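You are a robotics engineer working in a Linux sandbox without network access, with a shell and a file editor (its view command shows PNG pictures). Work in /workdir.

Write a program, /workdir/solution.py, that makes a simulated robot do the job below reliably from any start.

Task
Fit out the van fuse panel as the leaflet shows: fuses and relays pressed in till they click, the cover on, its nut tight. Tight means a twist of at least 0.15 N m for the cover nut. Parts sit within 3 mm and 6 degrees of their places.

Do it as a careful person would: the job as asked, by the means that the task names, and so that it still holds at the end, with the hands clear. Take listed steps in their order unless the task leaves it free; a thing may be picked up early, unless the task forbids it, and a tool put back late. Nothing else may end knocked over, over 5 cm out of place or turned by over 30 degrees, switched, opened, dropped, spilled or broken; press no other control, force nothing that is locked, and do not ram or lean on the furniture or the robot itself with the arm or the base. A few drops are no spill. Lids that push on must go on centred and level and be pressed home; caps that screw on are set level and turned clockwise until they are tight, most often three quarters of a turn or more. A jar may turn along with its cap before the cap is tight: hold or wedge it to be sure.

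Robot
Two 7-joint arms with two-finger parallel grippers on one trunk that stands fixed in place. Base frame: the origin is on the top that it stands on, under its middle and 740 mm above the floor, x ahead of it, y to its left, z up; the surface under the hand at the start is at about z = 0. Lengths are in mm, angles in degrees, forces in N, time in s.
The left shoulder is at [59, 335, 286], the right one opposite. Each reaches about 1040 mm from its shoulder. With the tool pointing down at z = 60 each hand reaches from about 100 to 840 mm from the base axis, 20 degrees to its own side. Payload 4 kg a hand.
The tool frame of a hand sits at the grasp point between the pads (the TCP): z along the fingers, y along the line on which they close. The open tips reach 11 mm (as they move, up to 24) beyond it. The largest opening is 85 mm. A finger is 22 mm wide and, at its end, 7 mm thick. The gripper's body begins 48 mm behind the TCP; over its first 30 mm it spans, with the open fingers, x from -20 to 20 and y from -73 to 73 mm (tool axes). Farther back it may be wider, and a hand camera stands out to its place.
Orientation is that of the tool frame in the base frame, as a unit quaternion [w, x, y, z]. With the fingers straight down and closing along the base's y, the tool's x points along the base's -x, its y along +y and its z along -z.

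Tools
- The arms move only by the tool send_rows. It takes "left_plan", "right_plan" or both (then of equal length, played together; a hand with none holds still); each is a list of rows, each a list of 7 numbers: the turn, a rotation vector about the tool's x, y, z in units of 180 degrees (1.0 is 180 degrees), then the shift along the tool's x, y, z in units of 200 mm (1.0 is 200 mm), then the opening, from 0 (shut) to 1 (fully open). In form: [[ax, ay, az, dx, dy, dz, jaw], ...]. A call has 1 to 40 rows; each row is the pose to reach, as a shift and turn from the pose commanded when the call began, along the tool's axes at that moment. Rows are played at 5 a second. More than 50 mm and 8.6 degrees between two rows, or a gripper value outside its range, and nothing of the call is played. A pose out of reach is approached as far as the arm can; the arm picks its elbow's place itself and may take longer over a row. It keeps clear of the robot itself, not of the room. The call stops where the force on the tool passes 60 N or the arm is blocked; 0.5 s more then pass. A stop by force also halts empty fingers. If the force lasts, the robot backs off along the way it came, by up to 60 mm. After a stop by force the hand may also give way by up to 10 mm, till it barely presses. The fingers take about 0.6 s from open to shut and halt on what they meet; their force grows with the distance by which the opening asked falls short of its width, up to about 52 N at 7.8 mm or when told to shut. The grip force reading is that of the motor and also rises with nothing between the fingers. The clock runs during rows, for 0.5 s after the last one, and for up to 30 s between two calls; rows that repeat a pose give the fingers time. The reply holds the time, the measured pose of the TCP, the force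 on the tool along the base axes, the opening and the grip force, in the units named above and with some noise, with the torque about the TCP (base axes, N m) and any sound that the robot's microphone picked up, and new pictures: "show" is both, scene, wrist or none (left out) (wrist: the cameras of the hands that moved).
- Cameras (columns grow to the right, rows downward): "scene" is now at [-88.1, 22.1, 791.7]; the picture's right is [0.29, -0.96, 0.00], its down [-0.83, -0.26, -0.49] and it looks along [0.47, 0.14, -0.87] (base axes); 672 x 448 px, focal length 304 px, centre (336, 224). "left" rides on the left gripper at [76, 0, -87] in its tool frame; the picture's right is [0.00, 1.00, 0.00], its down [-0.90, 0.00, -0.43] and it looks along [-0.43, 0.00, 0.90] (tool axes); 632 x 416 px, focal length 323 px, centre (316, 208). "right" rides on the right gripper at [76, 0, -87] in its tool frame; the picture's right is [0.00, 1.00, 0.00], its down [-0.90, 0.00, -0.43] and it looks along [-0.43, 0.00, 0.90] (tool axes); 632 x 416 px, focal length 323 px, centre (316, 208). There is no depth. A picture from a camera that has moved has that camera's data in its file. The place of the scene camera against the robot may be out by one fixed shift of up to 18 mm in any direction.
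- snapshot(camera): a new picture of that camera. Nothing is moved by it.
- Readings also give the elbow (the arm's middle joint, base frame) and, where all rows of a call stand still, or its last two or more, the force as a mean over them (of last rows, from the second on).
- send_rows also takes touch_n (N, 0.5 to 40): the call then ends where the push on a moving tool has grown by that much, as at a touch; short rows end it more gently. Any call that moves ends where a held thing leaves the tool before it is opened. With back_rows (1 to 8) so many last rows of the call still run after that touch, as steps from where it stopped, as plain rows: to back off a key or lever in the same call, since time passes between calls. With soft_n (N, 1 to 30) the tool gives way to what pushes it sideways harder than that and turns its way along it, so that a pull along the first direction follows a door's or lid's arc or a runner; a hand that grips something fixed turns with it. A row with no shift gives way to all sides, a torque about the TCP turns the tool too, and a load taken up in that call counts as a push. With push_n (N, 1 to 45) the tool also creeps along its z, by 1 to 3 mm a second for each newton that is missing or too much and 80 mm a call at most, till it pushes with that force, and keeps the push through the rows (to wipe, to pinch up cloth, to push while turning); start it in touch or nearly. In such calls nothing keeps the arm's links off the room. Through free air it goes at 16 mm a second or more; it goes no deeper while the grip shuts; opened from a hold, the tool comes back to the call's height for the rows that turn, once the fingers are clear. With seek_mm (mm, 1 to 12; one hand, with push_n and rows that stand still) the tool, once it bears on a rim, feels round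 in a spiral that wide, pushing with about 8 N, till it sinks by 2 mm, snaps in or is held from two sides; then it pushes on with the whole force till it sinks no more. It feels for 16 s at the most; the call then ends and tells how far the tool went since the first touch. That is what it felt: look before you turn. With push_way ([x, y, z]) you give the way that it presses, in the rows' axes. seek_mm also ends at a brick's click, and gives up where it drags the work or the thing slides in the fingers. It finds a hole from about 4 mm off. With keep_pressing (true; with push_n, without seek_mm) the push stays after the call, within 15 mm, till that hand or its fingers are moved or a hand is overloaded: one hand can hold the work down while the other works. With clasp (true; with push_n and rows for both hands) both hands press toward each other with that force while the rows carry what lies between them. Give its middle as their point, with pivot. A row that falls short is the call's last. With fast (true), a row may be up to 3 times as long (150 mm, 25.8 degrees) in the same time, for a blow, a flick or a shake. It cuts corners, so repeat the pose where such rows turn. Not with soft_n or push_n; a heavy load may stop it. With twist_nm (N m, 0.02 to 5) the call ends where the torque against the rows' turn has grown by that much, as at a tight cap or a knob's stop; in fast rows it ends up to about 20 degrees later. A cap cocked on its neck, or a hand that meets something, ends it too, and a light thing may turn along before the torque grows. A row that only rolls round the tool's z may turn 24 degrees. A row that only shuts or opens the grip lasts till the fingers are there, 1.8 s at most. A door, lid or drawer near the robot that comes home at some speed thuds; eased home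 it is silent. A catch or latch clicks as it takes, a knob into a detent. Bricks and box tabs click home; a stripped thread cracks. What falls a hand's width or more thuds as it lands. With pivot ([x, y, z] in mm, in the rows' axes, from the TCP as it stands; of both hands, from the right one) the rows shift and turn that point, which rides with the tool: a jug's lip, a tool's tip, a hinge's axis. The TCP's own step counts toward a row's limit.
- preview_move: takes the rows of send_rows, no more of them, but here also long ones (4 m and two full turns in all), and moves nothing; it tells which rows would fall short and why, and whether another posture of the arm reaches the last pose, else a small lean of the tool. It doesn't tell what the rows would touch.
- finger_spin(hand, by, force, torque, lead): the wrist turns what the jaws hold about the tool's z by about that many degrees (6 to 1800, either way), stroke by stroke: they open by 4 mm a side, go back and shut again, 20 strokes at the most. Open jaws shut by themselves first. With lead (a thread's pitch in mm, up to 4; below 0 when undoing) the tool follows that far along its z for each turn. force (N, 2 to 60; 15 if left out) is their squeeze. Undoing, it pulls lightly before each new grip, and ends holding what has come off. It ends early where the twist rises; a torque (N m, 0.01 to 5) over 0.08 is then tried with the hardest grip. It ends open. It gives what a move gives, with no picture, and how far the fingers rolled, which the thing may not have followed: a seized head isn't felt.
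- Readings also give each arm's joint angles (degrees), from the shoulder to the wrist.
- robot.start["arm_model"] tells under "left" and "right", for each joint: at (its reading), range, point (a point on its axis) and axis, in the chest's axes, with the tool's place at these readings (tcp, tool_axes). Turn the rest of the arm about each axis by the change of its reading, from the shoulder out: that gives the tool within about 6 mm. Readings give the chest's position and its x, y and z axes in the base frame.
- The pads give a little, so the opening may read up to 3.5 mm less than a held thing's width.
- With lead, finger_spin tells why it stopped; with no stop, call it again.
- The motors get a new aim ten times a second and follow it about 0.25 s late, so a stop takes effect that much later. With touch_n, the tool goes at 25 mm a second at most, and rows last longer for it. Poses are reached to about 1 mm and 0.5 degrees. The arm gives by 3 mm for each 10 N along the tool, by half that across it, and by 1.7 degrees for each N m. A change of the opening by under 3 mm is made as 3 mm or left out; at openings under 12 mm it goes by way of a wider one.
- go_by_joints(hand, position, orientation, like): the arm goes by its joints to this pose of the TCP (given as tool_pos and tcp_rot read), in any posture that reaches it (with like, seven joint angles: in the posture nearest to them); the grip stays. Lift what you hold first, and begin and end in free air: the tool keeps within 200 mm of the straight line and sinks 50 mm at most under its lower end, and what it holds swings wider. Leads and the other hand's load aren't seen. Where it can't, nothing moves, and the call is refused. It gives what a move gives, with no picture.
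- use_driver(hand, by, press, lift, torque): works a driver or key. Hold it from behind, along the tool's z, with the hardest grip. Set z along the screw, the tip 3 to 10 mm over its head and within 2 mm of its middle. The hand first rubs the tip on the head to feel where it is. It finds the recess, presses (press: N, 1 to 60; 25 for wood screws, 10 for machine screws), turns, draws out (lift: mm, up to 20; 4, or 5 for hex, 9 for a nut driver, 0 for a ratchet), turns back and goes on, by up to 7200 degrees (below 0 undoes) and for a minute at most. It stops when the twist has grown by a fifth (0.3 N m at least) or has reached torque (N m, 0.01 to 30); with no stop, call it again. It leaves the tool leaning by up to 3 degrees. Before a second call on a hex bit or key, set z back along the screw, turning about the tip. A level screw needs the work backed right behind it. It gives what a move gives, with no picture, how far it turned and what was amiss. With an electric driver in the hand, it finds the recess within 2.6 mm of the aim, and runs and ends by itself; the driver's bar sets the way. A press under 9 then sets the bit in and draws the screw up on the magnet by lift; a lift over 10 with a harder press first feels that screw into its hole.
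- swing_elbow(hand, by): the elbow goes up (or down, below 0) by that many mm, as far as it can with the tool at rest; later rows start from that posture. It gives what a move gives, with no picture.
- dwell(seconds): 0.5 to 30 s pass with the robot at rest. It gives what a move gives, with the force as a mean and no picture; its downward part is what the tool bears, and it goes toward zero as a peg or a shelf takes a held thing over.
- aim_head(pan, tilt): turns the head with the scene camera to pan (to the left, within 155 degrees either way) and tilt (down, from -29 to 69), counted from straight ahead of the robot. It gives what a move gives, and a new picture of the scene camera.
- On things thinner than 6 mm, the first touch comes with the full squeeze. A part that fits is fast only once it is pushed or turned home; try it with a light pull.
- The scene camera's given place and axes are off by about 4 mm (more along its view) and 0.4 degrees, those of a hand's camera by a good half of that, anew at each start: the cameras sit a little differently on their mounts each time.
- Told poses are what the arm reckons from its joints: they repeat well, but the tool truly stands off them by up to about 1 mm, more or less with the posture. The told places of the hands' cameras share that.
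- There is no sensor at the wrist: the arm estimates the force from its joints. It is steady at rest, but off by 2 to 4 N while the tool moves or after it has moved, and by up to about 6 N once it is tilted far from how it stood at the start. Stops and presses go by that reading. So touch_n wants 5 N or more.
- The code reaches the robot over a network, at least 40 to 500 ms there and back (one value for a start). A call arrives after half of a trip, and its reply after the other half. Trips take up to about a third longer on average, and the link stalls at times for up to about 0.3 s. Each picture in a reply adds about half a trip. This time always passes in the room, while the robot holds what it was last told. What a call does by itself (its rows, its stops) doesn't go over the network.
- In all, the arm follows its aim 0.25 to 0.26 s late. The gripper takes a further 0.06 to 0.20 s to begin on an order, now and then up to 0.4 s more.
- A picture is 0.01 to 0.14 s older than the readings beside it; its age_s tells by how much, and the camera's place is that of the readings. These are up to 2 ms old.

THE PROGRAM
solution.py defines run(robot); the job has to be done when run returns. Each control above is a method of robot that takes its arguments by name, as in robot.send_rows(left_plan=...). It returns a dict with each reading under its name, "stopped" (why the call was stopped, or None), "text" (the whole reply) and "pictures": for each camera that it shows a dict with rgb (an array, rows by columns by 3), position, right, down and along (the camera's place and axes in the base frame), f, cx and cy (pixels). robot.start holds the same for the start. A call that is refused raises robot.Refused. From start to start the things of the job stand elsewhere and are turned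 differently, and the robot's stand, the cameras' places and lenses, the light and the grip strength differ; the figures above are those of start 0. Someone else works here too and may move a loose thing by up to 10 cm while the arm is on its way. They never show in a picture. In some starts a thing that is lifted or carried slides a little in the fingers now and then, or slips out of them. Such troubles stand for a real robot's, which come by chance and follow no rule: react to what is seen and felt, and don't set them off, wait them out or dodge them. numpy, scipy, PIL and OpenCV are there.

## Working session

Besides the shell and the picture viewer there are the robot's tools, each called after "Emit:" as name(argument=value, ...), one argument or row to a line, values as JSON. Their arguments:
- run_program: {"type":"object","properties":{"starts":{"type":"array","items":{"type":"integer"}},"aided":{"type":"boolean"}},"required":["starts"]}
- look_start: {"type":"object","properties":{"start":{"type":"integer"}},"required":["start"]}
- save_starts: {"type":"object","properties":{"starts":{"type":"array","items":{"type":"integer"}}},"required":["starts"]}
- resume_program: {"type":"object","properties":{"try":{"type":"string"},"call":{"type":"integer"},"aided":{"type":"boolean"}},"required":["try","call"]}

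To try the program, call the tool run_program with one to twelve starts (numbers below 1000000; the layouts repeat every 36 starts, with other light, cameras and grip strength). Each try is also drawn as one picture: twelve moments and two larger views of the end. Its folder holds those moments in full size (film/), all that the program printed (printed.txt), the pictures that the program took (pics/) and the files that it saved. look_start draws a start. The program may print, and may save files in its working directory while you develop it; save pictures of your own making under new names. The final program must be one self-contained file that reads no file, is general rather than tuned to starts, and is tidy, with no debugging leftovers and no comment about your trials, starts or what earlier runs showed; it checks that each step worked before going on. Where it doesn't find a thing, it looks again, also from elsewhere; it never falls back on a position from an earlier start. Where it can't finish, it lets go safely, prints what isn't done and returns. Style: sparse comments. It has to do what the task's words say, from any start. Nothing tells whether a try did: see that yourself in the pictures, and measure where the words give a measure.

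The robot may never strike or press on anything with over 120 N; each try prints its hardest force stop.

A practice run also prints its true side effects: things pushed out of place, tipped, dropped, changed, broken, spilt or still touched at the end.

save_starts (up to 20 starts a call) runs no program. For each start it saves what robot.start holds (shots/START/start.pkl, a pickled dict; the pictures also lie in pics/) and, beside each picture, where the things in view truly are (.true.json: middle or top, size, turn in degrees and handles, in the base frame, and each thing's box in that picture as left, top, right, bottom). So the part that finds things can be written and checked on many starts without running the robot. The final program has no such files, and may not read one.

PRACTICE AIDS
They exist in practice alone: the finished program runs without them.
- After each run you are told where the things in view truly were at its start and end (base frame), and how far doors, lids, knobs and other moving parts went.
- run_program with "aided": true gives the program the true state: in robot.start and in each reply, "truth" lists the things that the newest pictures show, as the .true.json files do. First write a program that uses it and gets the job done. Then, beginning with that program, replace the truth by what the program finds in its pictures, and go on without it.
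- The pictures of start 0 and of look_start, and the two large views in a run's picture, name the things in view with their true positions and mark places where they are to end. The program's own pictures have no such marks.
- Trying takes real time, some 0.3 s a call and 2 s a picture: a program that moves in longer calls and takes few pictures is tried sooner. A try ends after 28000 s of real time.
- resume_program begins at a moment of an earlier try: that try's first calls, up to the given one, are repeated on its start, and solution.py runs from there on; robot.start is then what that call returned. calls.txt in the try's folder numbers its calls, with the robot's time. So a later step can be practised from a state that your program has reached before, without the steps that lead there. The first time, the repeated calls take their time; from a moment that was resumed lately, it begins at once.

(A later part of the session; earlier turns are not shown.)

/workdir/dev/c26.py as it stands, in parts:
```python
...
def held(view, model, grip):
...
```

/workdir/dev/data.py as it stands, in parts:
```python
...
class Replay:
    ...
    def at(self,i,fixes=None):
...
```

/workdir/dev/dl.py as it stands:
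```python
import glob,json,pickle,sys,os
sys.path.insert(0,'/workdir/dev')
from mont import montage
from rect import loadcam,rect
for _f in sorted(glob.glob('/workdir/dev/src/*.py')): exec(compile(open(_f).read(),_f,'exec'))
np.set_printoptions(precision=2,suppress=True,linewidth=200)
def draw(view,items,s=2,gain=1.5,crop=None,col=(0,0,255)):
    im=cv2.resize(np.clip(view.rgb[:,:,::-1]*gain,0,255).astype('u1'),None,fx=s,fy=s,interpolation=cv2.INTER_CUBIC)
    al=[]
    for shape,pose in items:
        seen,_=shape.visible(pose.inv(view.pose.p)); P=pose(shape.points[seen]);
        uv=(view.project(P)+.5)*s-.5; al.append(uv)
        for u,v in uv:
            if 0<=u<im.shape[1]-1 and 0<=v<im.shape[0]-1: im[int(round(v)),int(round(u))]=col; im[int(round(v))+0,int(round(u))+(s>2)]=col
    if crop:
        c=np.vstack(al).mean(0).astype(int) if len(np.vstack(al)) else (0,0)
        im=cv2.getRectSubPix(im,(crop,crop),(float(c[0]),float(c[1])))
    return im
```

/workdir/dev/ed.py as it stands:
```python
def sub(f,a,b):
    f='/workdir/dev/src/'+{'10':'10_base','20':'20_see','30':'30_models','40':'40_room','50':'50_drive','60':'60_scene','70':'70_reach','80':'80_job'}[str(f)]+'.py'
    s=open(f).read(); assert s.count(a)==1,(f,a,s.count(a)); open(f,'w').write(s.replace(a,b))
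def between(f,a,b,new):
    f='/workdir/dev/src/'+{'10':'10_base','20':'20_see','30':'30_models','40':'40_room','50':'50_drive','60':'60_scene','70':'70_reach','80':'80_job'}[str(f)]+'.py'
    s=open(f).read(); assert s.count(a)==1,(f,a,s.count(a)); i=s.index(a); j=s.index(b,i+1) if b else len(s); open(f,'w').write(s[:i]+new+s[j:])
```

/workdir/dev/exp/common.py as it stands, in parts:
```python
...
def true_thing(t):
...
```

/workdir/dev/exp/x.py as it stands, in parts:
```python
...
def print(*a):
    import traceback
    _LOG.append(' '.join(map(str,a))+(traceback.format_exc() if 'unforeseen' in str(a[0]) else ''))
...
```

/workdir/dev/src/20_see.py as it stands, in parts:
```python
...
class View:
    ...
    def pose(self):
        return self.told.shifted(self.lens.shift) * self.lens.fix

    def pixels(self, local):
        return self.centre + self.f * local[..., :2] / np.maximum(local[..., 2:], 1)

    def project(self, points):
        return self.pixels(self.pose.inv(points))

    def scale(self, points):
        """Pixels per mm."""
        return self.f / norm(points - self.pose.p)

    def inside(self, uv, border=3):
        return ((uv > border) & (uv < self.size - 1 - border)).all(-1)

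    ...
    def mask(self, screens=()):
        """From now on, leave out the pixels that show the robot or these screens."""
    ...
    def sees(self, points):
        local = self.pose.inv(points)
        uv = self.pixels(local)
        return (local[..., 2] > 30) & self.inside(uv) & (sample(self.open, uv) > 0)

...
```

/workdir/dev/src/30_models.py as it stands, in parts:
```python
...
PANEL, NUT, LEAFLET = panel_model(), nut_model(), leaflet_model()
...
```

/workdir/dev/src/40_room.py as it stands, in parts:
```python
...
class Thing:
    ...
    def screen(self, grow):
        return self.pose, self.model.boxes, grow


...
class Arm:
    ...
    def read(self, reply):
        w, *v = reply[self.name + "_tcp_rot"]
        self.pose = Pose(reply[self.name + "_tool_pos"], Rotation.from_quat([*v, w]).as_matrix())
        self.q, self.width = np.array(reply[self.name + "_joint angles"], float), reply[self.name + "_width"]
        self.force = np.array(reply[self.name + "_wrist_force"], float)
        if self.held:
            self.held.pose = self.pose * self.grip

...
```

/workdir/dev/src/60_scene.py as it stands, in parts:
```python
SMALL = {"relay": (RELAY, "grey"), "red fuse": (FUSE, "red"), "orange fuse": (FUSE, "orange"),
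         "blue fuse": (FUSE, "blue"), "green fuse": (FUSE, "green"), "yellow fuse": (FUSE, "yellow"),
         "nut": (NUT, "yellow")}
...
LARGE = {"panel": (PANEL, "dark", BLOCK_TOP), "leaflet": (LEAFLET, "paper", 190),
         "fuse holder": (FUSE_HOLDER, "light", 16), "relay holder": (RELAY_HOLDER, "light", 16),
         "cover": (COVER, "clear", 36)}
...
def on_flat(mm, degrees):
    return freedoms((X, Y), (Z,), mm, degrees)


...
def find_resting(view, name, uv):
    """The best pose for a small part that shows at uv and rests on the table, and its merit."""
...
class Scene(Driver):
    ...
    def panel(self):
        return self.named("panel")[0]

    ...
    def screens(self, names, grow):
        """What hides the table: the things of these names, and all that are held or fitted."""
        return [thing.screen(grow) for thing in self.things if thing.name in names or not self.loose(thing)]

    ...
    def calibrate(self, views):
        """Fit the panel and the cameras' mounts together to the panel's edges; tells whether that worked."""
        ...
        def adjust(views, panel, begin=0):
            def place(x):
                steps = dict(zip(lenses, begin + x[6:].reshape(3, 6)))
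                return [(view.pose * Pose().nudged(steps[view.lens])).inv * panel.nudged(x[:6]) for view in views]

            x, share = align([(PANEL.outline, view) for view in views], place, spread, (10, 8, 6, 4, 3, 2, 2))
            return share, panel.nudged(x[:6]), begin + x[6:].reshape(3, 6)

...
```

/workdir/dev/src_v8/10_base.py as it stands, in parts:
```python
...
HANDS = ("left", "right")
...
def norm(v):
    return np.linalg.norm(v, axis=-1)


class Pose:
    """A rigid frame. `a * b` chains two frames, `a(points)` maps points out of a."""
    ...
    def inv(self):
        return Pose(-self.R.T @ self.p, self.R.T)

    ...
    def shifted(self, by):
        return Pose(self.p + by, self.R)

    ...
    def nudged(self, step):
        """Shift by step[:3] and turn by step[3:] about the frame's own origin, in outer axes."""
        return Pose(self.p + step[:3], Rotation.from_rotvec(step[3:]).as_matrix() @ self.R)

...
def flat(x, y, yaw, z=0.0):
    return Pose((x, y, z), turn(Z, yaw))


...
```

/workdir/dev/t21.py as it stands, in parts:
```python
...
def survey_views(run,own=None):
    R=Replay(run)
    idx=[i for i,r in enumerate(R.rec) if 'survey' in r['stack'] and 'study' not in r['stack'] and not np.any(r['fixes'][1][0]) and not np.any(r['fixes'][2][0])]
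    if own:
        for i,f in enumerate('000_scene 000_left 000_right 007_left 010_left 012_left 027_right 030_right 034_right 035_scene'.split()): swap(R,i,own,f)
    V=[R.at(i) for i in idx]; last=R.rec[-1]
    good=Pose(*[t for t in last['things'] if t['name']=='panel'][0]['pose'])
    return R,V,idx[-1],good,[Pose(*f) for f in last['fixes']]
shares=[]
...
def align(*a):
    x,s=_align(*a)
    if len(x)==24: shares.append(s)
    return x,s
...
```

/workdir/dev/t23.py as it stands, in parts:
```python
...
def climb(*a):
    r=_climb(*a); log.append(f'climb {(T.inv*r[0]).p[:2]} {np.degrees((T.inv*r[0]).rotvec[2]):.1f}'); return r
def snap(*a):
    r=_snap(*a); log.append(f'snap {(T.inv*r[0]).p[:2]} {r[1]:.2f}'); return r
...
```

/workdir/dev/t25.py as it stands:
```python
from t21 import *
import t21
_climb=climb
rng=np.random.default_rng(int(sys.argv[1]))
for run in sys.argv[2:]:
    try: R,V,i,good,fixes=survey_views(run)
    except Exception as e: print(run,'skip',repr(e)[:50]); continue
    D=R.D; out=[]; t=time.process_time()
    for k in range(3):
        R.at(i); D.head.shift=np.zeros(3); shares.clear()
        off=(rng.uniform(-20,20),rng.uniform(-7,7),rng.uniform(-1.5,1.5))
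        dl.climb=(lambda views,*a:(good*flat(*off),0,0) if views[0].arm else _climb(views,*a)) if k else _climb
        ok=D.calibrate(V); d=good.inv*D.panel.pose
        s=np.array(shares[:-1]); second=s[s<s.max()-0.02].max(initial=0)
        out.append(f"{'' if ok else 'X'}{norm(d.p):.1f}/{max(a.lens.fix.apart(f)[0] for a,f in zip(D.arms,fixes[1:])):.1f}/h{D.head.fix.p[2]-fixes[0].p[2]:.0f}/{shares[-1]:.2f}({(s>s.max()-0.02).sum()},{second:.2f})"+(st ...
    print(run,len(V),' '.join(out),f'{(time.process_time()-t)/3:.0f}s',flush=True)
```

```bash
cd /workdir/dev; export OMP_NUM_THREADS=1 OPENBLAS_NUM_THREADS=1; cat src/40_room.py | sed -n 1,135p; cat > t29.py <<'E'
from t21 import *
for run in sys.argv[1:]:
    R,V,i,good,fixes=survey_views(run)
    for k,v in enumerate(V):
        if v.arm:
            d=v.told.inv*v.raw; a=R.rec[k]['arms'][HANDS.index(v.arm.name)]
            print(k,v.arm.name,'f',v.f,v.centre,'raw-told',d.p.round(2),'rot vs tcp',np.degrees((Pose(*a['pose']).inv*v.tool).rotvec).round(2))
E
python3 t29.py 044_start21
```

```text
class Failed(Exception):
    """A step didn't work out; it may be tried again."""


class Stuck(Exception):
    """The job can't go on."""


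class Thing:
    """`sharp` is the pixels per mm of the picture that its pose comes from, `fit` how well it matched there.

    It is `sure` if the latest picture showed it well, and `studied` if it was measured from several sides.
    """

    def __init__(self, name, model, pose, sharp=0.0, fit=0.0):
        self.name, self.model, self.pose, self.sharp, self.fit = name, model, pose, sharp, fit
        self.sure = self.studied = self.fitted = False

    def blocks(self):
        return [(self.pose * Pose(box.middle), box.half, 0) for box in self.model.boxes]

    def screen(self, grow):
        return self.pose, self.model.boxes, grow


def rod(a, b, radius):
    a, b = np.array(a, float), np.array(b, float)
    return frame((a + b) / 2, b - a, Y), np.array([0, 0, norm(b - a) / 2]), radius


TRUNK = [rod((0, 0, 0), (0, 0, 35), 48), rod((-3, 0, 100), (-160, 0, 755), 24), rod((-150, 0, 790), (-105, 0, 795), 70),
         (Pose((-33, 0, 88)), np.array([105, 28, 13]), 1)]


def hand_blocks(pose, opening):
    return [(pose * Pose(box.middle), box.half, 0) for box in hand_boxes(opening)] \
        + [(pose * Pose(ball[:3]), np.zeros(3), ball[3]) for ball in WRIST_BALLS]


class Room:
    """Rounded boxes that the arms must keep off, and the table; `back` is a frame on its back edge, y pointing out."""

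    def __init__(self, blocks, back=None, feet=None):
        self.back, self.feet = back, feet
        self.p, self.R = np.array([b[0].p for b in blocks]), np.array([b[0].R for b in blocks])
        self.half, self.round = np.array([b[1] for b in blocks], float), np.array([b[2] for b in blocks], float)
        self.extent = np.einsum("bij,bj->bi", np.abs(self.R), self.half) + self.round[:, None]

    def gap(self, points, horizon=100):
        """Distance from each point to the nearest box, up to the horizon."""
        spots = points.reshape(-1, 3)
        gap = np.full(len(spots), float(horizon))
        x, y, z = np.ascontiguousarray(spots.T)
        for p, R, half, radius, extent in zip(self.p, self.R, self.half, self.round, self.extent + horizon):
            near = np.flatnonzero((np.abs(x - p[0]) < extent[0]) & (np.abs(y - p[1]) < extent[1])
                                  & (z < p[2] + extent[2]))
            if len(near):
                out = np.abs((spots[near] - p) @ R) - half
                gap[near] = np.minimum(gap[near], norm(np.maximum(out, 0)) + np.minimum(out.max(1), 0) - radius)
        return gap.reshape(points.shape[:-1])

    def clearance(self, balls):
        """For each posture's balls, their distance from the boxes, the table and the arm's own lower links."""
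        moving = balls[:, FIXED_END:]
        gap = (np.minimum(self.gap(moving[..., :3]), moving[..., 2]) - moving[..., 3]).min(1)
        return np.minimum(gap, ball_gap(balls[:, WRIST:], balls[:, :6]))

    def leeway(self, balls):
        """How far each ball keeps from the strip along the back edge, into which plants or the like may hang."""
        if self.back is None:
            return np.full(balls.shape[:-1], -1.0)
        reach = norm(balls[..., None, :2] - self.feet).min(-1)
        strip = np.clip(np.minimum(1.3 * reach - 50, balls[..., 2]), 25, 175)
        return -self.back.inv(balls[..., :3])[..., 1] - balls[..., 3] - strip


def ball_gap(a, b):
    """Least distance between two sets of balls (x, y, z, radius), for each set along the leading axes."""
    square = (a[..., :3] ** 2).sum(-1)[..., None] + (b[..., :3] ** 2).sum(-1)[..., None, :] \
        - 2 * a[..., :3] @ np.swapaxes(b[..., :3], -1, -2)
    return (np.sqrt(np.maximum(square, 0)) - a[..., None, 3] - b[..., None, :, 3]).min((-1, -2))


class Arm:
    """`aim` is the pose commanded, `trail` the waypoints so far; `grip` is the `held` thing's pose in the tool's frame.

    Each of the `bumps` holds, for each ball, a place that it had better keep away from.
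    """

    def __init__(self, start, name):
        self.name, self.chain, self.lens = name, Chain(start, name), Lens()
        points = self.chain.points
        self.ball_links = [k for k, _, _ in ARM_BALLS]
        self.ball_homes = np.array([(*(points[k] + s * (points[k + 1] - points[k])), r) for k, s, r in ARM_BALLS])
        self.foot = rod(points[0] * (1, 1, 0), points[0], 53)
        self.held, self.grip, self.trail, self.bumps = None, None, [], np.zeros((0, WRIST_END, 3))
        self.read(start)
        self.aim, self.jaw = self.pose, min(self.width, FULL_OPEN)

    def read(self, reply):
        w, *v = reply[self.name + "_tcp_rot"]
        self.pose = Pose(reply[self.name + "_tool_pos"], Rotation.from_quat([*v, w]).as_matrix())
        self.q, self.width = np.array(reply[self.name + "_joint angles"], float), reply[self.name + "_width"]
        self.force = np.array(reply[self.name + "_wrist_force"], float)
        if self.held:
            self.held.pose = self.pose * self.grip

    def balls(self, Q, opening=None, load=None):
        """The arm's balls, from the shoulder out, then the hand's and those of what it carries."""
        R, t = self.chain.links(np.atleast_2d(Q))
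        hand = hand_balls(self.width if opening is None else opening)
        if load is not None:
            hand = np.vstack([hand, load])
        homes = np.vstack([self.ball_homes[:, :3], self.chain.home(hand[:, :3])])
        links = self.ball_links + [6] * len(hand)
        centres = np.einsum("nkij,kj->nki", R[:, links], homes) + t[:, links]
        radii = np.broadcast_to(np.r_[self.ball_homes[:, 3], hand[:, 3]][:, None], (*centres.shape[:2], 1))
        return np.concatenate([centres, radii], 2)

    def holds(self):
        width = span(self.held.model, self.grip)
        return max(self.jaw + 1.5, width - 5) < self.width < width + 3

    def load(self):
        return None if self.held is None else placed(self.held.model.balls, self.grip)


def bent(Q):
    """From 0 for a stretched arm, which would hit hard, to 1 for one with a well bent elbow."""
    return np.clip((Q[:, 3] - 25) / 20, 0, 1)


def ease(Q):
1 left f 323.1 [315.5 207.5] raw-told [ 1.42 -0.17  0.11] rot vs tcp [-0.1  -0.1  -0.09]
2 right f 323.1 [315.5 207.5] raw-told [ 0.24  1.01 -0.32] rot vs tcp [-0.09 -0.13 -0.04]
3 left f 323.1 [315.5 207.5] raw-told [ 0.93 -0.96  0.32] rot vs tcp [ 0.05 -0.06  0.01]
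4 left f 323.1 [315.5 207.5] raw-told [-0.42  0.13  0.46] rot vs tcp [-0.03 -0.06 -0.13]
5 left f 323.1 [315.5 207.5] raw-told [-1.05 -0.73  0.  ] rot vs tcp [ 0.07  0.02 -0.09]
6 right f 323.1 [315.5 207.5] raw-told [ 0.58 -0.36 -0.19] rot vs tcp [-0.02 -0.06 -0.07]
7 right f 323.1 [315.5 207.5] raw-told [-0.46  0.38 -0.29] rot vs tcp [ 0.03 -0.06 -0.17]
8 right f 323.1 [315.5 207.5] raw-told [-0.07  0.23  0.33] rot vs tcp [-0.05  0.01  0.02]
```

```bash
cd /workdir/dev; export OMP_NUM_THREADS=1 OPENBLAS_NUM_THREADS=1; cat > t30.py <<'E'
from t21 import *
R,V,i,good,fixes=survey_views(sys.argv[1]); D=R.D
R.at(i); P=flat(315.02,250.99,-134.95)
for v in V: v.mask()
rng=np.random.default_rng(0); sp=np.array([3, 3, 5, 0.006, 0.006, 0.006])
for k,v in enumerate(V):
    if not v.arm: continue
    out=[]
    for n in range(60):
        b=rng.normal(size=6)*sp*2*bool(n)
        x,s=align([(PANEL.outline,v)],lambda x:[(v.pose*Pose().nudged(b+x)).inv*P],sp*3,(10,8,6,4,3,2,2))
        out.append((s,b+x))
    s,x=max(out,key=lambda o:o[0]); print(k,v.arm.name,'%.2f'%s,x[:3].round(1),np.degrees(x[3:]).round(2),'n',sum(o[0]>s-.02 for o in out))
E
python3 t30.py 044_start21
```

```text
1 left 0.96 [-0.9  1.9 -4.7] [ 0.04 -0.13  0.38] n 17
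2 right 0.95 [1.3 0.3 1.3] [-0.23 -0.52  0.04] n 20
3 left 0.89 [-0.8 -0.2 -2.9] [-0.16 -0.26  0.24] n 25
4 left 0.75 [-2.7 -5.9 -4.1] [-1.71  0.06  0.64] n 7
5 left 0.98 [-1.6  0.1 -2.7] [-0.1  -0.11  0.27] n 17
6 right 0.86 [ 0.8 -0.4  2.7] [-0.37 -0.28  0.29] n 14
7 right 0.87 [ 0.2 -1.7  0.8] [ 0.01 -0.22  0.31] n 9
8 right 1.00 [-1.2 -1.2  2.2] [-0.01 -0.38  0.04] n 16
```

```bash
cd /workdir/dev; export OMP_NUM_THREADS=1 OPENBLAS_NUM_THREADS=1; cat > t31.py <<'E'
from t21 import *
for run in sys.argv[1:]:
    try: R,V,i,good,fixes=survey_views(run)
    except Exception as e: continue
    D=R.D; R.at(i); D.head.shift=np.zeros(3); D.calibrate(V); P=D.panel.pose; s_cal=shares[-1]; R.at(i)
    for v in V: v.mask()
    rng=np.random.default_rng(0); sp=np.array([3, 3, 5, 0.006, 0.006, 0.006])
    line=f'{run} cal {s_cal:.2f} '
    for arm in D.arms:
        W=[v for v in V if v.arm is arm]; line+=' | '
        for reaches in ((10,8,6,4,3,2,2),(6,4,3,2,2),(4,3,3,2,2)):
            out=[]
            for k in range(8):
                b=rng.normal(size=6)*sp*0.6*bool(k)
                x,s=align([(PANEL.outline,v) for v in W],lambda x:[(v.pose*Pose().nudged(b+x)).inv*P for v in W],sp,reaches)
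                out.append(s)
            line+=f' {out[0]:.2f}/{max(out):.2f}({sum(o>max(out)-.02 for o in out)})'
    print(line,flush=True)
E
ls /workdir/runs/*/records.pkl | cut -d/ -f4 | awk '$0>="036"' > runs.txt; wc -l runs.txt; (python3 t31.py $(sed -n '1~2p' runs.txt) > o1.txt &  python3 t31.py $(sed -n '2~2p' runs.txt) > o2.txt; wait); cat o1.txt o2.txt
```

```text
32 runs.txt
036_start19 cal 0.90  |  0.89/0.89(8) 0.89/0.89(7) 0.89/0.90(7) |  0.96/0.96(8) 0.96/0.96(6) 0.96/0.96(3)
036_start32 cal 0.94  |  0.97/0.97(8) 0.97/0.97(3) 0.97/0.97(3) |  0.00/0.00(8) 0.00/0.00(8) 0.00/0.00(8)
037_start47 cal 0.92  |  0.96/0.96(8) 0.96/0.96(6) 0.96/0.96(5) |  0.95/0.95(8) 0.95/0.95(6) 0.95/0.95(4)
037_start68 cal 0.87  |  0.76/0.76(8) 0.76/0.76(7) 0.76/0.76(4) |  0.94/0.94(8) 0.94/0.94(5) 0.94/0.94(3)
038_start2 cal 0.91  |  0.93/0.93(8) 0.93/0.93(6) 0.93/0.93(3) |  0.90/0.90(8) 0.90/0.90(6) 0.90/0.90(3)
038_start9 cal 0.88  |  0.87/0.87(8) 0.87/0.87(6) 0.87/0.87(5) |  0.91/0.92(8) 0.92/0.92(8) 0.91/0.92(5)
039_start24 cal 0.86  |  0.87/0.87(7) 0.87/0.87(3) 0.87/0.87(3) |  0.88/0.88(6) 0.88/0.88(5) 0.77/0.88(1)
039_start30 cal 0.85  |  0.87/0.87(8) 0.87/0.87(7) 0.87/0.87(6) |  0.79/0.80(8) 0.79/0.79(6) 0.79/0.79(4)
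040_start24 cal 0.86  |  0.86/0.86(7) 0.86/0.86(3) 0.86/0.86(3) |  0.86/0.86(6) 0.85/0.86(5) 0.55/0.82(2)
040_start30 cal 0.83  |  0.81/0.81(8) 0.81/0.81(7) 0.81/0.81(6) |  0.79/0.79(8) 0.79/0.79(6) 0.79/0.79(4)
042_start3 cal 0.86  |  0.89/0.89(8) 0.89/0.89(7) 0.89/0.89(5) |  0.87/0.88(8) 0.87/0.88(6) 0.87/0.87(4)
043_start76 cal 0.91  |  0.88/0.88(8) 0.88/0.88(4) 0.88/0.88(4) |  0.94/0.94(8) 0.94/0.94(6) 0.94/0.94(3)
043_start85 cal 0.80  |  0.67/0.70(1) 0.67/0.70(2) 0.67/0.69(2) |  0.92/0.92(8) 0.92/0.92(6) 0.92/0.92(4)
043_start88 cal 0.88  |  0.90/0.90(8) 0.90/0.90(7) 0.90/0.90(5) |  0.89/0.90(8) 0.89/0.89(6) 0.89/0.89(2)
044_start12 cal 0.86  |  0.85/0.85(8) 0.85/0.85(3) 0.85/0.85(4) |  0.87/0.87(8) 0.87/0.87(6) 0.87/0.87(3)
044_start21 cal 0.81  |  0.95/0.95(8) 0.95/0.95(5) 0.95/0.95(4) |  0.61/0.66(2) 0.60/0.64(2) 0.54/0.65(1)
036_start3 cal 0.83  |  0.88/0.88(8) 0.88/0.88(8) 0.88/0.88(5) |  0.79/0.79(8) 0.79/0.81(2) 0.81/0.81(3)
037_start39 cal 0.85  |  0.79/0.80(8) 0.79/0.80(3) 0.60/0.80(2) |  0.92/0.92(8) 0.92/0.92(5) 0.92/0.92(2)
037_start56 cal 0.92  |  0.94/0.94(8) 0.94/0.94(5) 0.94/0.94(4) |  0.96/0.96(8) 0.96/0.96(6) 0.96/0.96(4)
038_start10 cal 0.79  |  0.73/0.73(8) 0.73/0.73(4) 0.73/0.73(1) |  0.82/0.82(8) 0.82/0.82(6) 0.82/0.82(3)
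038_start6 cal 0.89  |  0.86/0.86(8) 0.86/0.86(6) 0.85/0.85(6) |  0.94/0.94(8) 0.94/0.94(6) 0.94/0.94(3)
039_start10 cal 0.82  |  0.82/0.82(8) 0.82/0.82(4) 0.82/0.82(3) |  0.81/0.81(8) 0.81/0.81(6) 0.81/0.81(3)
039_start27 cal 0.89  |  0.94/0.94(8) 0.94/0.94(6) 0.94/0.94(3) |  0.85/0.85(8) 0.85/0.85(6) 0.85/0.85(3)
040_start10 cal 0.79  |  0.72/0.72(8) 0.72/0.72(3) 0.72/0.72(1) |  0.84/0.84(8) 0.84/0.84(6) 0.84/0.84(3)
040_start27 cal 0.89  |  0.93/0.93(8) 0.93/0.93(6) 0.93/0.93(3) |  0.86/0.86(8) 0.86/0.87(6) 0.86/0.86(3)
042_start24 cal 0.84  |  0.84/0.84(7) 0.84/0.84(4) 0.84/0.84(4) |  0.85/0.85(6) 0.84/0.85(5) 0.46/0.85(3)
042_start30 cal 0.82  |  0.86/0.86(8) 0.86/0.86(7) 0.86/0.86(7) |  0.73/0.73(8) 0.73/0.73(5) 0.72/0.72(4)
043_start80 cal 0.90  |  0.93/0.93(8) 0.93/0.93(8) 0.93/0.93(3) |  0.92/0.92(8) 0.92/0.92(7) 0.92/0.92(5)
043_start87 cal 0.90  |  0.90/0.91(8) 0.90/0.91(5) 0.90/0.91(4) |  0.92/0.92(8) 0.92/0.92(7) 0.92/0.92(3)
043_start89 cal 0.88  |  0.83/0.84(8) 0.84/0.84(5) 0.84/0.84(3) |  0.95/0.95(8) 0.95/0.95(6) 0.95/0.95(3)
044_start18 cal 0.91  |  0.96/0.96(8) 0.96/0.96(7) 0.96/0.96(6) |  0.92/0.92(8) 0.92/0.92(7) 0.92/0.92(2)
047_start110 cal 0.84  |  0.80/0.80(8) 0.80/0.80(5) 0.80/0.80(3) |  0.87/0.87(8) 0.86/0.87(7) 0.86/0.86(3)
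```

```bash
cd /workdir/dev; export OMP_NUM_THREADS=1 OPENBLAS_NUM_THREADS=1; cat > t32.py <<'E'
from t21 import *
for run in sys.argv[1:]:
    R,V,i,good,fixes=survey_views(run)
    D=R.D; R.at(i); D.head.shift=np.zeros(3); D.calibrate(V); P=D.panel.pose; s_cal=shares[-1]; R.at(i)
    for v in V: v.mask()
    rng=np.random.default_rng(0); sp=np.array([3, 3, 5, 0.006, 0.006, 0.006])
    print(run,s_cal)
    for arm in D.arms:
        W=[v for v in V if v.arm is arm]
        for slack in (0.01,0.5):
          for reaches in ((10,8,6,4,3,2,2),(6,4,3,2,2),(4,3,3,2,2)):
            out=[]
            for k in range(8):
                b=rng.normal(size=6)*sp*0.6*bool(k)
                x,s=align([(PANEL.outline,v) for v in W],lambda x:[(v.pose.shifted(d)*Pose().nudged(b+x[:6])).inv*P for v,d in zip(W,x[6:].reshape(-1,3))],np.r_[sp,[slack]*3*len(W)],reaches)
                out.append((s,b+x[:6],x[6:]))
            s,x,d=max(out,key=lambda o:o[0])
            print('  ',arm.name,slack,reaches[0],f'{out[0][0]:.2f}/{s:.2f}({sum(o[0]>s-.02 for o in out)})',x[:3].round(1),np.degrees(x[3:]).round(2),d.round(1))
E
python3 t32.py 044_start21 043_start85 038_start10
```

```text
044_start21 0.8149312051301134
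   left 0.01 10 0.95/0.95(8) [-1.1  0.1 -3. ] [-0.09 -0.23  0.24] [-0. -0.  0.  0. -0. -0.  0. -0. -0. -0. -0.  0.]
   left 0.01 6 0.95/0.95(5) [-1.1  0.1 -3. ] [-0.09 -0.23  0.24] [-0. -0.  0.  0. -0. -0.  0. -0. -0. -0. -0.  0.]
   left 0.01 4 0.95/0.95(4) [-1.1  0.  -3. ] [-0.11 -0.23  0.24] [-0. -0.  0.  0.  0. -0.  0. -0. -0. -0. -0.  0.]
   left 0.5 10 0.94/0.94(8) [-1.3  0.3 -3.1] [-0.05 -0.19  0.26] [-0.  -0.1  0.3  0.1  0.1 -0.3  0.3 -0.1  0.  -0.1 -0.1 -0.1]
   left 0.5 6 0.94/0.94(6) [-1.3  0.3 -3.1] [-0.06 -0.2   0.26] [-0.  -0.1  0.3  0.1  0.1 -0.3  0.3 -0.1  0.  -0.1 -0.1 -0.1]
   left 0.5 4 0.94/0.94(3) [-1.3  0.3 -3.1] [-0.05 -0.2   0.26] [-0.  -0.   0.2  0.1  0.1 -0.3  0.3 -0.1  0.  -0.1 -0.1 -0.2]
   right 0.01 10 0.61/0.66(1) [-1.8  5.1  6.3] [ 0.79 -0.01  0.34] [-0.  0.  0. -0.  0.  0. -0.  0.  0.  0. -0.  0.]
   right 0.01 6 0.60/0.66(1) [-1.7  5.5  6.4] [ 0.86 -0.03  0.33] [-0.  0.  0. -0.  0.  0. -0.  0.  0.  0. -0.  0.]
   right 0.01 4 0.55/0.67(2) [-2.3  1.3  4.5] [0.04 0.06 0.28] [-0.  0. -0.  0. -0. -0.  0. -0. -0.  0. -0.  0.]
   right 0.5 10 0.93/0.93(7) [-0.7 -0.7  2.2] [-0.11 -0.2   0.29] [ 1.  -0.4 -0.4  1.7 -0.8 -1.   0.3 -2.1 -0.7  0.2 -1.6 -0.7]
   right 0.5 6 0.93/0.93(3) [-0.7 -0.7  2.2] [-0.1  -0.2   0.29] [ 1.  -0.4 -0.4  1.7 -0.8 -1.   0.3 -2.1 -0.7  0.2 -1.6 -0.6]
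   right 0.5 4 0.83/0.83(4) [-0.4 -0.8  1.9] [-0.03 -0.18  0.3 ] [-0.6  0.9 -0.   1.5 -1.3 -1.5  0.4 -1.5 -0.5  0.8 -1.7 -0.6]
043_start85 0.8018771765775157
   left 0.01 10 0.67/0.70(1) [-2.  -1.8 -1.9] [-0.22  0.04 -0.19] [-0.  0. -0.  0. -0. -0.  0. -0. -0.  0. -0.  0.]
   left 0.01 6 0.68/0.70(3) [-2.  -1.8 -1.9] [-0.21  0.04 -0.19] [-0.  0. -0.  0. -0. -0.  0. -0. -0.  0. -0.  0.]
   left 0.01 4 0.67/0.69(2) [-2.1 -1.8 -1.9] [-0.22  0.05 -0.18] [-0.  0. -0.  0. -0. -0.  0. -0. -0.  0. -0.  0.]
   left 0.5 10 0.86/0.86(6) [-0.5 -0.2 -2.4] [ 0.09  0.11 -0.24] [ 0.6 -1.4  0.2 -1.6 -1.2 -0.7 -0.9 -1.8 -0.5  0.8 -1.4 -0.1]
   left 0.5 6 0.86/0.86(5) [-0.6 -0.2 -2.4] [ 0.11  0.13 -0.24] [ 0.6 -1.4  0.2 -1.6 -1.2 -0.7 -0.9 -1.9 -0.5  0.8 -1.5 -0.1]
   left 0.5 4 0.78/0.86(2) [-0.6 -0.2 -2.4] [ 0.09  0.14 -0.24] [ 0.6 -1.4  0.2 -1.6 -1.2 -0.7 -0.9 -1.8 -0.5  0.8 -1.5 -0.1]
   right 0.01 10 0.92/0.92(8) [-0.7  3.2 -3.7] [ 0.33  0.08 -0.08] [-0.  0.  0. -0.  0.  0. -0.  0.  0.  0. -0.  0.]
   right 0.01 6 0.92/0.92(7) [-0.7  3.2 -3.7] [ 0.33  0.08 -0.08] [-0.  0.  0. -0.  0.  0. -0.  0.  0.  0. -0.  0.]
   right 0.01 4 0.92/0.92(6) [-0.7  3.2 -3.7] [ 0.33  0.08 -0.08] [-0.  0.  0. -0.  0.  0. -0.  0.  0.  0. -0.  0.]
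   right 0.5 10 0.92/0.92(6) [-0.4  2.8 -3.7] [ 0.26  0.04 -0.1 ] [-0.1  0.2  0.2 -0.1  0.1  0.1  0.1  0.   0.1  0.3  0.  -0.1]
   right 0.5 6 0.92/0.92(4) [-0.4  2.8 -3.7] [ 0.26  0.04 -0.1 ] [-0.1  0.2  0.1 -0.1  0.1  0.1  0.1  0.   0.1  0.3  0.1 -0.1]
   right 0.5 4 0.92/0.92(6) [-0.5  2.8 -3.6] [ 0.26  0.04 -0.1 ] [-0.1  0.2  0.1 -0.1  0.1  0.1  0.1 -0.   0.1  0.3  0.  -0.1]
038_start10 0.7896761808842738
   left 0.01 10 0.73/0.73(8) [ 4.1 -2.3 -3.7] [-0.45 -0.62 -0.05] [ 0.  0.  0.  0. -0. -0.  0.  0.  0.  0. -0.  0.]
   left 0.01 6 0.73/0.73(4) [ 4.2 -2.3 -3.6] [-0.45 -0.63 -0.05] [ 0.  0.  0.  0. -0. -0.  0.  0.  0.  0. -0.  0.]
   left 0.01 4 0.73/0.73(1) [ 4.  -2.3 -3.6] [-0.44 -0.61 -0.05] [ 0.  0.  0.  0. -0. -0.  0.  0.  0.  0. -0.  0.]
   left 0.5 10 0.93/0.93(8) [ 1.4 -0.1 -3.3] [-0.06 -0.08 -0.01] [ 0.   0.   0.   0.1 -0.3  0.3  0.7  0.7 -0.1  1.1 -0.6  0.5]
   left 0.5 6 0.93/0.93(4) [ 1.4 -0.1 -3.3] [-0.04 -0.09 -0.01] [ 0.   0.   0.   0.1 -0.3  0.4  0.7  0.7 -0.1  1.1 -0.6  0.5]
   left 0.5 4 0.93/0.93(3) [ 1.4  0.  -3.3] [-0.03 -0.08 -0.01] [ 0.   0.   0.   0.1 -0.3  0.3  0.7  0.7 -0.1  1.1 -0.6  0.5]
   right 0.01 10 0.82/0.82(8) [-0.9  0.9 -2.8] [ 0.01  0.11 -0.17] [ 0.  0.  0. -0. -0.  0. -0. -0.  0. -0. -0.  0.]
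   right 0.01 6 0.82/0.82(7) [-0.9  0.9 -2.8] [ 0.01  0.11 -0.17] [ 0.  0.  0. -0. -0.  0. -0. -0.  0. -0. -0.  0.]
   right 0.01 4 0.82/0.82(6) [-0.9  0.9 -2.8] [ 0.01  0.11 -0.17] [ 0.  0.  0. -0. -0.  0. -0. -0.  0. -0. -0.  0.]
   right 0.5 10 0.85/0.86(8) [-0.7  0.1 -2.7] [-0.15  0.1  -0.18] [ 0.   0.   0.  -0.4 -0.1  0.2 -0.2 -0.2 -0.1 -0.1 -0.   0.3]
   right 0.5 6 0.85/0.85(7) [-0.7  0.1 -2.7] [-0.15  0.1  -0.18] [ 0.   0.   0.  -0.4 -0.1  0.2 -0.2 -0.2 -0.1 -0.1  0.   0.3]
   right 0.5 4 0.85/0.85(8) [-0.7  0.2 -2.7] [-0.15  0.1  -0.18] [ 0.   0.   0.  -0.4 -0.1  0.2 -0.2 -0.2 -0.1 -0.1  0.   0.3]
```

```bash
cd /workdir/dev; export OMP_NUM_THREADS=1 OPENBLAS_NUM_THREADS=1; cp -r src src_v9; cat > e.py <<'E'
from ed import *
between(60,'''        def adjust(views, panel, begin=0):''','''        panel = climb(near''','''        def adjust(views, panel, begin=0):
            def place(x):
                steps, strays = dict(zip(lenses, begin + x[6:24].reshape(3, 6))), x[24:].reshape(-1, 3)
                return [(view.pose.shifted(stray) * Pose().nudged(steps[view.lens])).inv * panel.nudged(x[:6])
                        for view, stray in zip(views, strays)]

            # In each posture the tool strays a little from its told place.
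            x, share = align([(PANEL.outline, view) for view in views], place, spread + [0.5] * 3 * len(views),
                             (10, 8, 6, 4, 3, 2, 2))
            return share, panel.nudged(x[:6]), begin + x[6:24].reshape(3, 6)

''')
E
python3 e.py; cat dl.py; sed -i 's/if len(x)==24:/if len(x)>=24:/' t21.py; (python3 t25.py 1 $(sed -n '1~2p' runs.txt | head -8) > o1.txt &  python3 t25.py 2 $(sed -n '2~2p' runs.txt | tail -8) > o2.txt; wait); cat o1.txt o2.txt
```

```text
import glob,json,pickle,sys,os
sys.path.insert(0,'/workdir/dev')
from mont import montage
from rect import loadcam,rect
for _f in sorted(glob.glob('/workdir/dev/src/*.py')): exec(compile(open(_f).read(),_f,'exec'))
np.set_printoptions(precision=2,suppress=True,linewidth=200)
def draw(view,items,s=2,gain=1.5,crop=None,col=(0,0,255)):
    im=cv2.resize(np.clip(view.rgb[:,:,::-1]*gain,0,255).astype('u1'),None,fx=s,fy=s,interpolation=cv2.INTER_CUBIC)
    al=[]
    for shape,pose in items:
        seen,_=shape.visible(pose.inv(view.pose.p)); P=pose(shape.points[seen]);
        uv=(view.project(P)+.5)*s-.5; al.append(uv)
        for u,v in uv:
            if 0<=u<im.shape[1]-1 and 0<=v<im.shape[0]-1: im[int(round(v)),int(round(u))]=col; im[int(round(v))+0,int(round(u))+(s>2)]=col
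    if crop:
        c=np.vstack(al).mean(0).astype(int) if len(np.vstack(al)) else (0,0)
        im=cv2.getRectSubPix(im,(crop,crop),(float(c[0]),float(c[1])))
    return im
036_start19 10 0.0/0.3/h0/0.92(9,0.81) 0.0/0.3/h0/0.92(10,0.79) 0.0/0.3/h0/0.92(9,0.91) 12s
036_start32 7 0.1/0.4/h-1/0.95(6,0.87) 0.1/0.4/h-1/0.95(7,0.87) 0.1/0.4/h-0/0.95(6,0.87) 6s
037_start47 10 0.1/0.6/h1/0.92(8,0.83) 0.1/0.6/h1/0.92(8,0.86) 0.1/0.6/h1/0.92(9,0.79) 12s
037_start68 10 0.3/1.9/h-2/0.93(6,0.85) 0.3/1.9/h-1/0.93(4,0.85) 0.3/1.9/h-1/0.93(6,0.85) 12s
038_start2 10 0.0/0.5/h0/0.92(8,0.89) 0.0/0.5/h0/0.92(9,0.74) 0.0/0.5/h0/0.92(8,0.76) 15s
038_start9 10 0.1/1.9/h0/0.90(8,0.80) 0.1/1.9/h0/0.90(8,0.77) 0.1/1.9/h0/0.90(9,0.71) 14s
039_start24 9 0.2/1.3/h0/0.86(3,0.80) 0.3/1.3/h-0/0.86(3,0.80) 0.2/1.4/h-0/0.86(3,0.80) 12s
039_start30 10 0.0/1.5/h0/0.89(8,0.76) 0.1/1.5/h0/0.89(8,0.78) 0.1/1.4/h1/0.89(8,0.85) 13s
040_start27 10 0.0/0.5/h-0/0.90(8,0.79) 0.0/0.5/h-0/0.90(8,0.80) 0.0/0.5/h-0/0.90(9,0.79) 14s
042_start24 9 0.1/0.7/h0/0.85(3,0.80) 0.1/0.6/h0/0.85(3,0.80) 0.1/0.6/h0/0.85(3,0.80) 10s
042_start30 10 0.1/2.1/h0/0.88(8,0.76) 0.1/2.1/h0/0.88(8,0.76) 0.2/2.2/h0/0.88(5,0.85) 12s
043_start80 10 0.0/0.4/h-0/0.90(8,0.79) 0.0/0.4/h-0/0.90(9,0.79) 0.0/0.4/h-0/0.90(8,0.79) 11s
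043_start87 10 0.1/0.3/h-0/0.90(8,0.81) 0.1/0.3/h-0/0.90(8,0.77) 0.1/0.3/h-1/0.90(9,0.74) 15s
043_start89 10 0.2/0.8/h-1/0.91(6,0.83) 0.2/0.8/h-1/0.91(4,0.87) 0.2/0.8/h-1/0.91(3,0.87) 13s
044_start18 10 0.1/0.6/h0/0.91(8,0.80) 0.1/0.6/h0/0.91(9,0.78) 0.1/0.6/h0/0.91(8,0.81) 13s
047_start110 10 0.1/1.6/h3/0.87(8,0.83) 0.1/1.6/h3/0.87(8,0.74) 0.1/1.6/h3/0.87(8,0.76) 14s
```

```bash
cd /workdir/dev; export OMP_NUM_THREADS=1 OPENBLAS_NUM_THREADS=1; cat > t33.py <<'E'
from t21 import *
for run in sys.argv[1:]:
    R,V,i,good,fixes=survey_views(run); D=R.D
    R.at(i); D.head.shift=np.zeros(3); D.calibrate(V); sh=shares[-1]; dp=norm((good.inv*D.panel.pose).p)
    new=[(l.fix.p,l.fix.R) for l in [D.head]+[a.lens for a in D.arms]]
    errs=[[],[]]; held=[[],[]]
    for j,r in enumerate(R.rec):
        if j<=i or not r['arm']: continue
        for k,fx in enumerate((None,new)):
            v=R.at(j,fx); arm=v.arm
            if 'pick' in r['stack'] and not arm.held and v.truth:
                v.mask(D.screens(LARGE,3))
                for t in v.truth:
                    try: T=true_thing(t)
                    except Exception: continue
                    if T.name in SMALL and v.scale(T.pose.p)>1.2 and T.pose.p[2]<16 and v.sees(T.pose.p[None])[0]:
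                        f=find_resting(v,T.name,v.project(T.pose.p))[0]
                        errs[k].append((f.pose.p-T.pose.p)[:2] if f.sure else (np.nan,np.nan))
            if 'gauge' in r['stack'] and 'insert' in r['stack'] and arm.held:
                v.mask([t.screen(2) for t in D.things if t.name!='panel'])
                p,s=snap([v],PANEL.outline,good,on_flat(1,.2)); held[k].append((norm(p.p-good.p),s))
    e=norm(np.array(errs)) if len(errs[0]) else np.zeros((2,1)); ok=np.isfinite(e).all(0)&(e.max(0)<8)
    print(run,f'share {sh:.2f} dp {dp:.1f} n {ok.sum()} rms old/new',np.sqrt((e[:,ok]**2).mean(1)),'panel_in',np.mean(held,1).ravel() if len(held[0]) else '',flush=True)
E
(python3 t33.py $(sed -n '1~2p' runs.txt) > o1.txt 2>&1 &  python3 t33.py $(sed -n '2~2p' runs.txt) > o2.txt 2>&1; wait); cat o1.txt o2.txt
```

```text
036_start19 share 0.92 dp 0.0 n 21 rms old/new [0.63 0.52] panel_in [0.49 0.84 0.33 0.84]
036_start32 share 0.95 dp 0.1 n 32 rms old/new [1.08 1.  ] panel_in [0.78 0.79 0.66 0.79]
037_start47 share 0.92 dp 0.1 n 18 rms old/new [0.44 0.49] panel_in [0.57 0.85 0.52 0.85]
037_start68 share 0.93 dp 0.3 n 16 rms old/new [0.86 0.96] panel_in [0.69 0.84 0.41 0.84]
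038_start2 share 0.92 dp 0.0 n 1 rms old/new [0. 0.] panel_in [0. 0. 0. 0.]
038_start9 share 0.90 dp 0.1 n 5 rms old/new [0.42 0.57] panel_in [0.28 0.43 0.33 0.43]
039_start24 share 0.86 dp 0.2 n 3 rms old/new [0.61 0.6 ] panel_in 
039_start30 share 0.89 dp 0.0 n 1 rms old/new [0.41 0.29] panel_in 
040_start24 share 0.86 dp 0.2 n 10 rms old/new [0.66 0.57] panel_in [0.16 0.4  0.15 0.41]
Traceback (most recent call last):
  File "/workdir/dev/t33.py", line 22, in <module>
    e=norm(np.array(errs)) if len(errs[0]) else np.zeros((2,1)); ok=np.isfinite(e).all(0)&(e.max(0)<8)
           ~~~~~~~~^^^^^^
ValueError: setting an array element with a sequence. The requested array has an inhomogeneous shape after 1 dimensions. The detected shape was (2,) + inhomogeneous part.
Traceback (most recent call last):
  File "/workdir/dev/t33.py", line 22, in <module>
    e=norm(np.array(errs)) if len(errs[0]) else np.zeros((2,1)); ok=np.isfinite(e).all(0)&(e.max(0)<8)
           ~~~~~~~~^^^^^^
ValueError: setting an array element with a sequence. The requested array has an inhomogeneous shape after 1 dimensions. The detected shape was (2,) + inhomogeneous part.
```

```bash
cd /workdir/dev; export OMP_NUM_THREADS=1 OPENBLAS_NUM_THREADS=1; python3 - <<'E'
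s=open('t33.py').read()
s=s.replace("if T.name in SMALL and v.scale(T.pose.p)>1.2 and T.pose.p[2]<16 and v.sees(T.pose.p[None])[0]:","if T.name in SMALL and 323/norm(v.told.p-T.pose.p)>1.2 and T.pose.p[2]<16 and v.inside(v.pixels(v.told.inv(T.pose.p))):")
open('t33.py','w').write(s)
E
(python3 t33.py $(sed -n '1~2p' runs.txt | tail -7) > o1.txt 2>&1 &  python3 t33.py $(sed -n '2~2p' runs.txt) > o2.txt 2>&1; wait); cat o1.txt o2.txt
```

```text
040_start30 share 0.88 dp 0.0 n 13 rms old/new [0.92 0.82] panel_in [0.21 0.36 0.28 0.37]
042_start3 share 0.88 dp 0.1 n 3 rms old/new [1.07 0.97] panel_in [0.45 0.63 0.47 0.64]
043_start76 share 0.91 dp 0.1 n 18 rms old/new [1.14 0.99] panel_in [0.49 0.83 0.43 0.83]
043_start85 share 0.88 dp 1.1 n 13 rms old/new [1.63 1.15] panel_in [0.8  0.86 0.61 0.86]
043_start88 share 0.91 dp 0.1 n 23 rms old/new [1.11 0.61] panel_in [0.88 0.85 0.63 0.85]
044_start12 share 0.89 dp 0.3 n 1 rms old/new [1.03 1.16] panel_in [0.12 0.43 0.2  0.43]
044_start21 share 0.93 dp 0.2 n 2 rms old/new [2.93 2.4 ] panel_in [0.11 0.5  0.34 0.5 ]
036_start3 share 0.89 dp 0.2 n 15 rms old/new [0.63 0.55] panel_in [0.54 0.85 0.5  0.86]
037_start39 share 0.90 dp 0.4 n 20 rms old/new [0.82 0.52] panel_in [0.46 0.84 0.55 0.85]
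037_start56 share 0.93 dp 0.1 n 12 rms old/new [0.69 0.64] panel_in [0.4  0.88 0.29 0.88]
/workdir/dev/t33.py:23: RuntimeWarning: Mean of empty slice.
  print(run,f'share {sh:.2f} dp {dp:.1f} n {ok.sum()} rms old/new',np.sqrt((e[:,ok]**2).mean(1)),'panel_in',np.mean(held,1).ravel() if len(held[0]) else '',flush=True)
numpy/_core/_methods.py:136: RuntimeWarning: invalid value encountered in divide
  ret = um.true_divide(
038_start10 share 0.88 dp 0.2 n 0 rms old/new [nan nan] panel_in 
038_start6 share 0.92 dp 0.2 n 1 rms old/new [0. 0.] panel_in 
039_start10 share 0.89 dp 0.1 n 1 rms old/new [0.62 0.26] panel_in 
039_start27 share 0.89 dp 0.0 n 2 rms old/new [0.26 0.31] panel_in 
040_start10 share 0.88 dp 0.2 n 14 rms old/new [2.15 2.17] panel_in [0.72 0.83 0.5  0.85]
040_start27 share 0.90 dp 0.0 n 14 rms old/new [0.72 0.66] panel_in [0.47 0.84 0.36 0.84]
042_start24 share 0.85 dp 0.1 n 2 rms old/new [0.37 0.42] panel_in [0.17 0.66 0.19 0.66]
042_start30 share 0.88 dp 0.1 n 6 rms old/new [1.24 0.97] panel_in [0.53 0.57 0.4  0.58]
043_start80 share 0.90 dp 0.0 n 15 rms old/new [0.56 0.5 ] panel_in [0.54 0.86 0.54 0.86]
043_start87 share 0.90 dp 0.1 n 11 rms old/new [0.43 0.42] panel_in [0.21 0.85 0.22 0.85]
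043_start89 share 0.91 dp 0.2 n 15 rms old/new [0.44 0.5 ] panel_in [0.37 0.84 0.4  0.84]
044_start18 share 0.91 dp 0.1 n 6 rms old/new [0.7  0.64] panel_in [0.1  0.48 0.15 0.48]
047_start110 share 0.87 dp 0.1 n 13 rms old/new [1.11 1.15] panel_in [0.58 0.8  0.62 0.81]
```

```bash
cd /workdir/dev; export OMP_NUM_THREADS=1 OPENBLAS_NUM_THREADS=1; cat src/[1-8]*.py > /workdir/solution.py; python3 -m py_compile /workdir/solution.py; grep -nE '^.{121,}$' /workdir/solution.py; cp /workdir/solution.py final_v2.py; timeout 550 python3 mock.py 'range(0,2)' 2>&1 | tail -12 | cut -c1-200
```

```text
0 cpu 37s sim 484s calls 267 pics 31 exposed 0 deep (0,) p p | yel L29/t0/w14 m150 p iR25/t0 p | gre L21/t0/w14 m150 p iR21/t0 | yel L32/t15/w14 m150 p iR20/t0 p | ora L22/t0/w14 m150 iR17/t0 | red L2
1 cpu 26s sim 473s calls 266 pics 28 exposed 4 deep (-2, 'r', 19, array([126., 319., 400.]), 0) p p | yel R28/t0/w14 m150 iL20/t0 p | gre R24/t0/w14 m150 iL22/t0 | yel STUCK(hidden) | ora p R27/t0/w14
```

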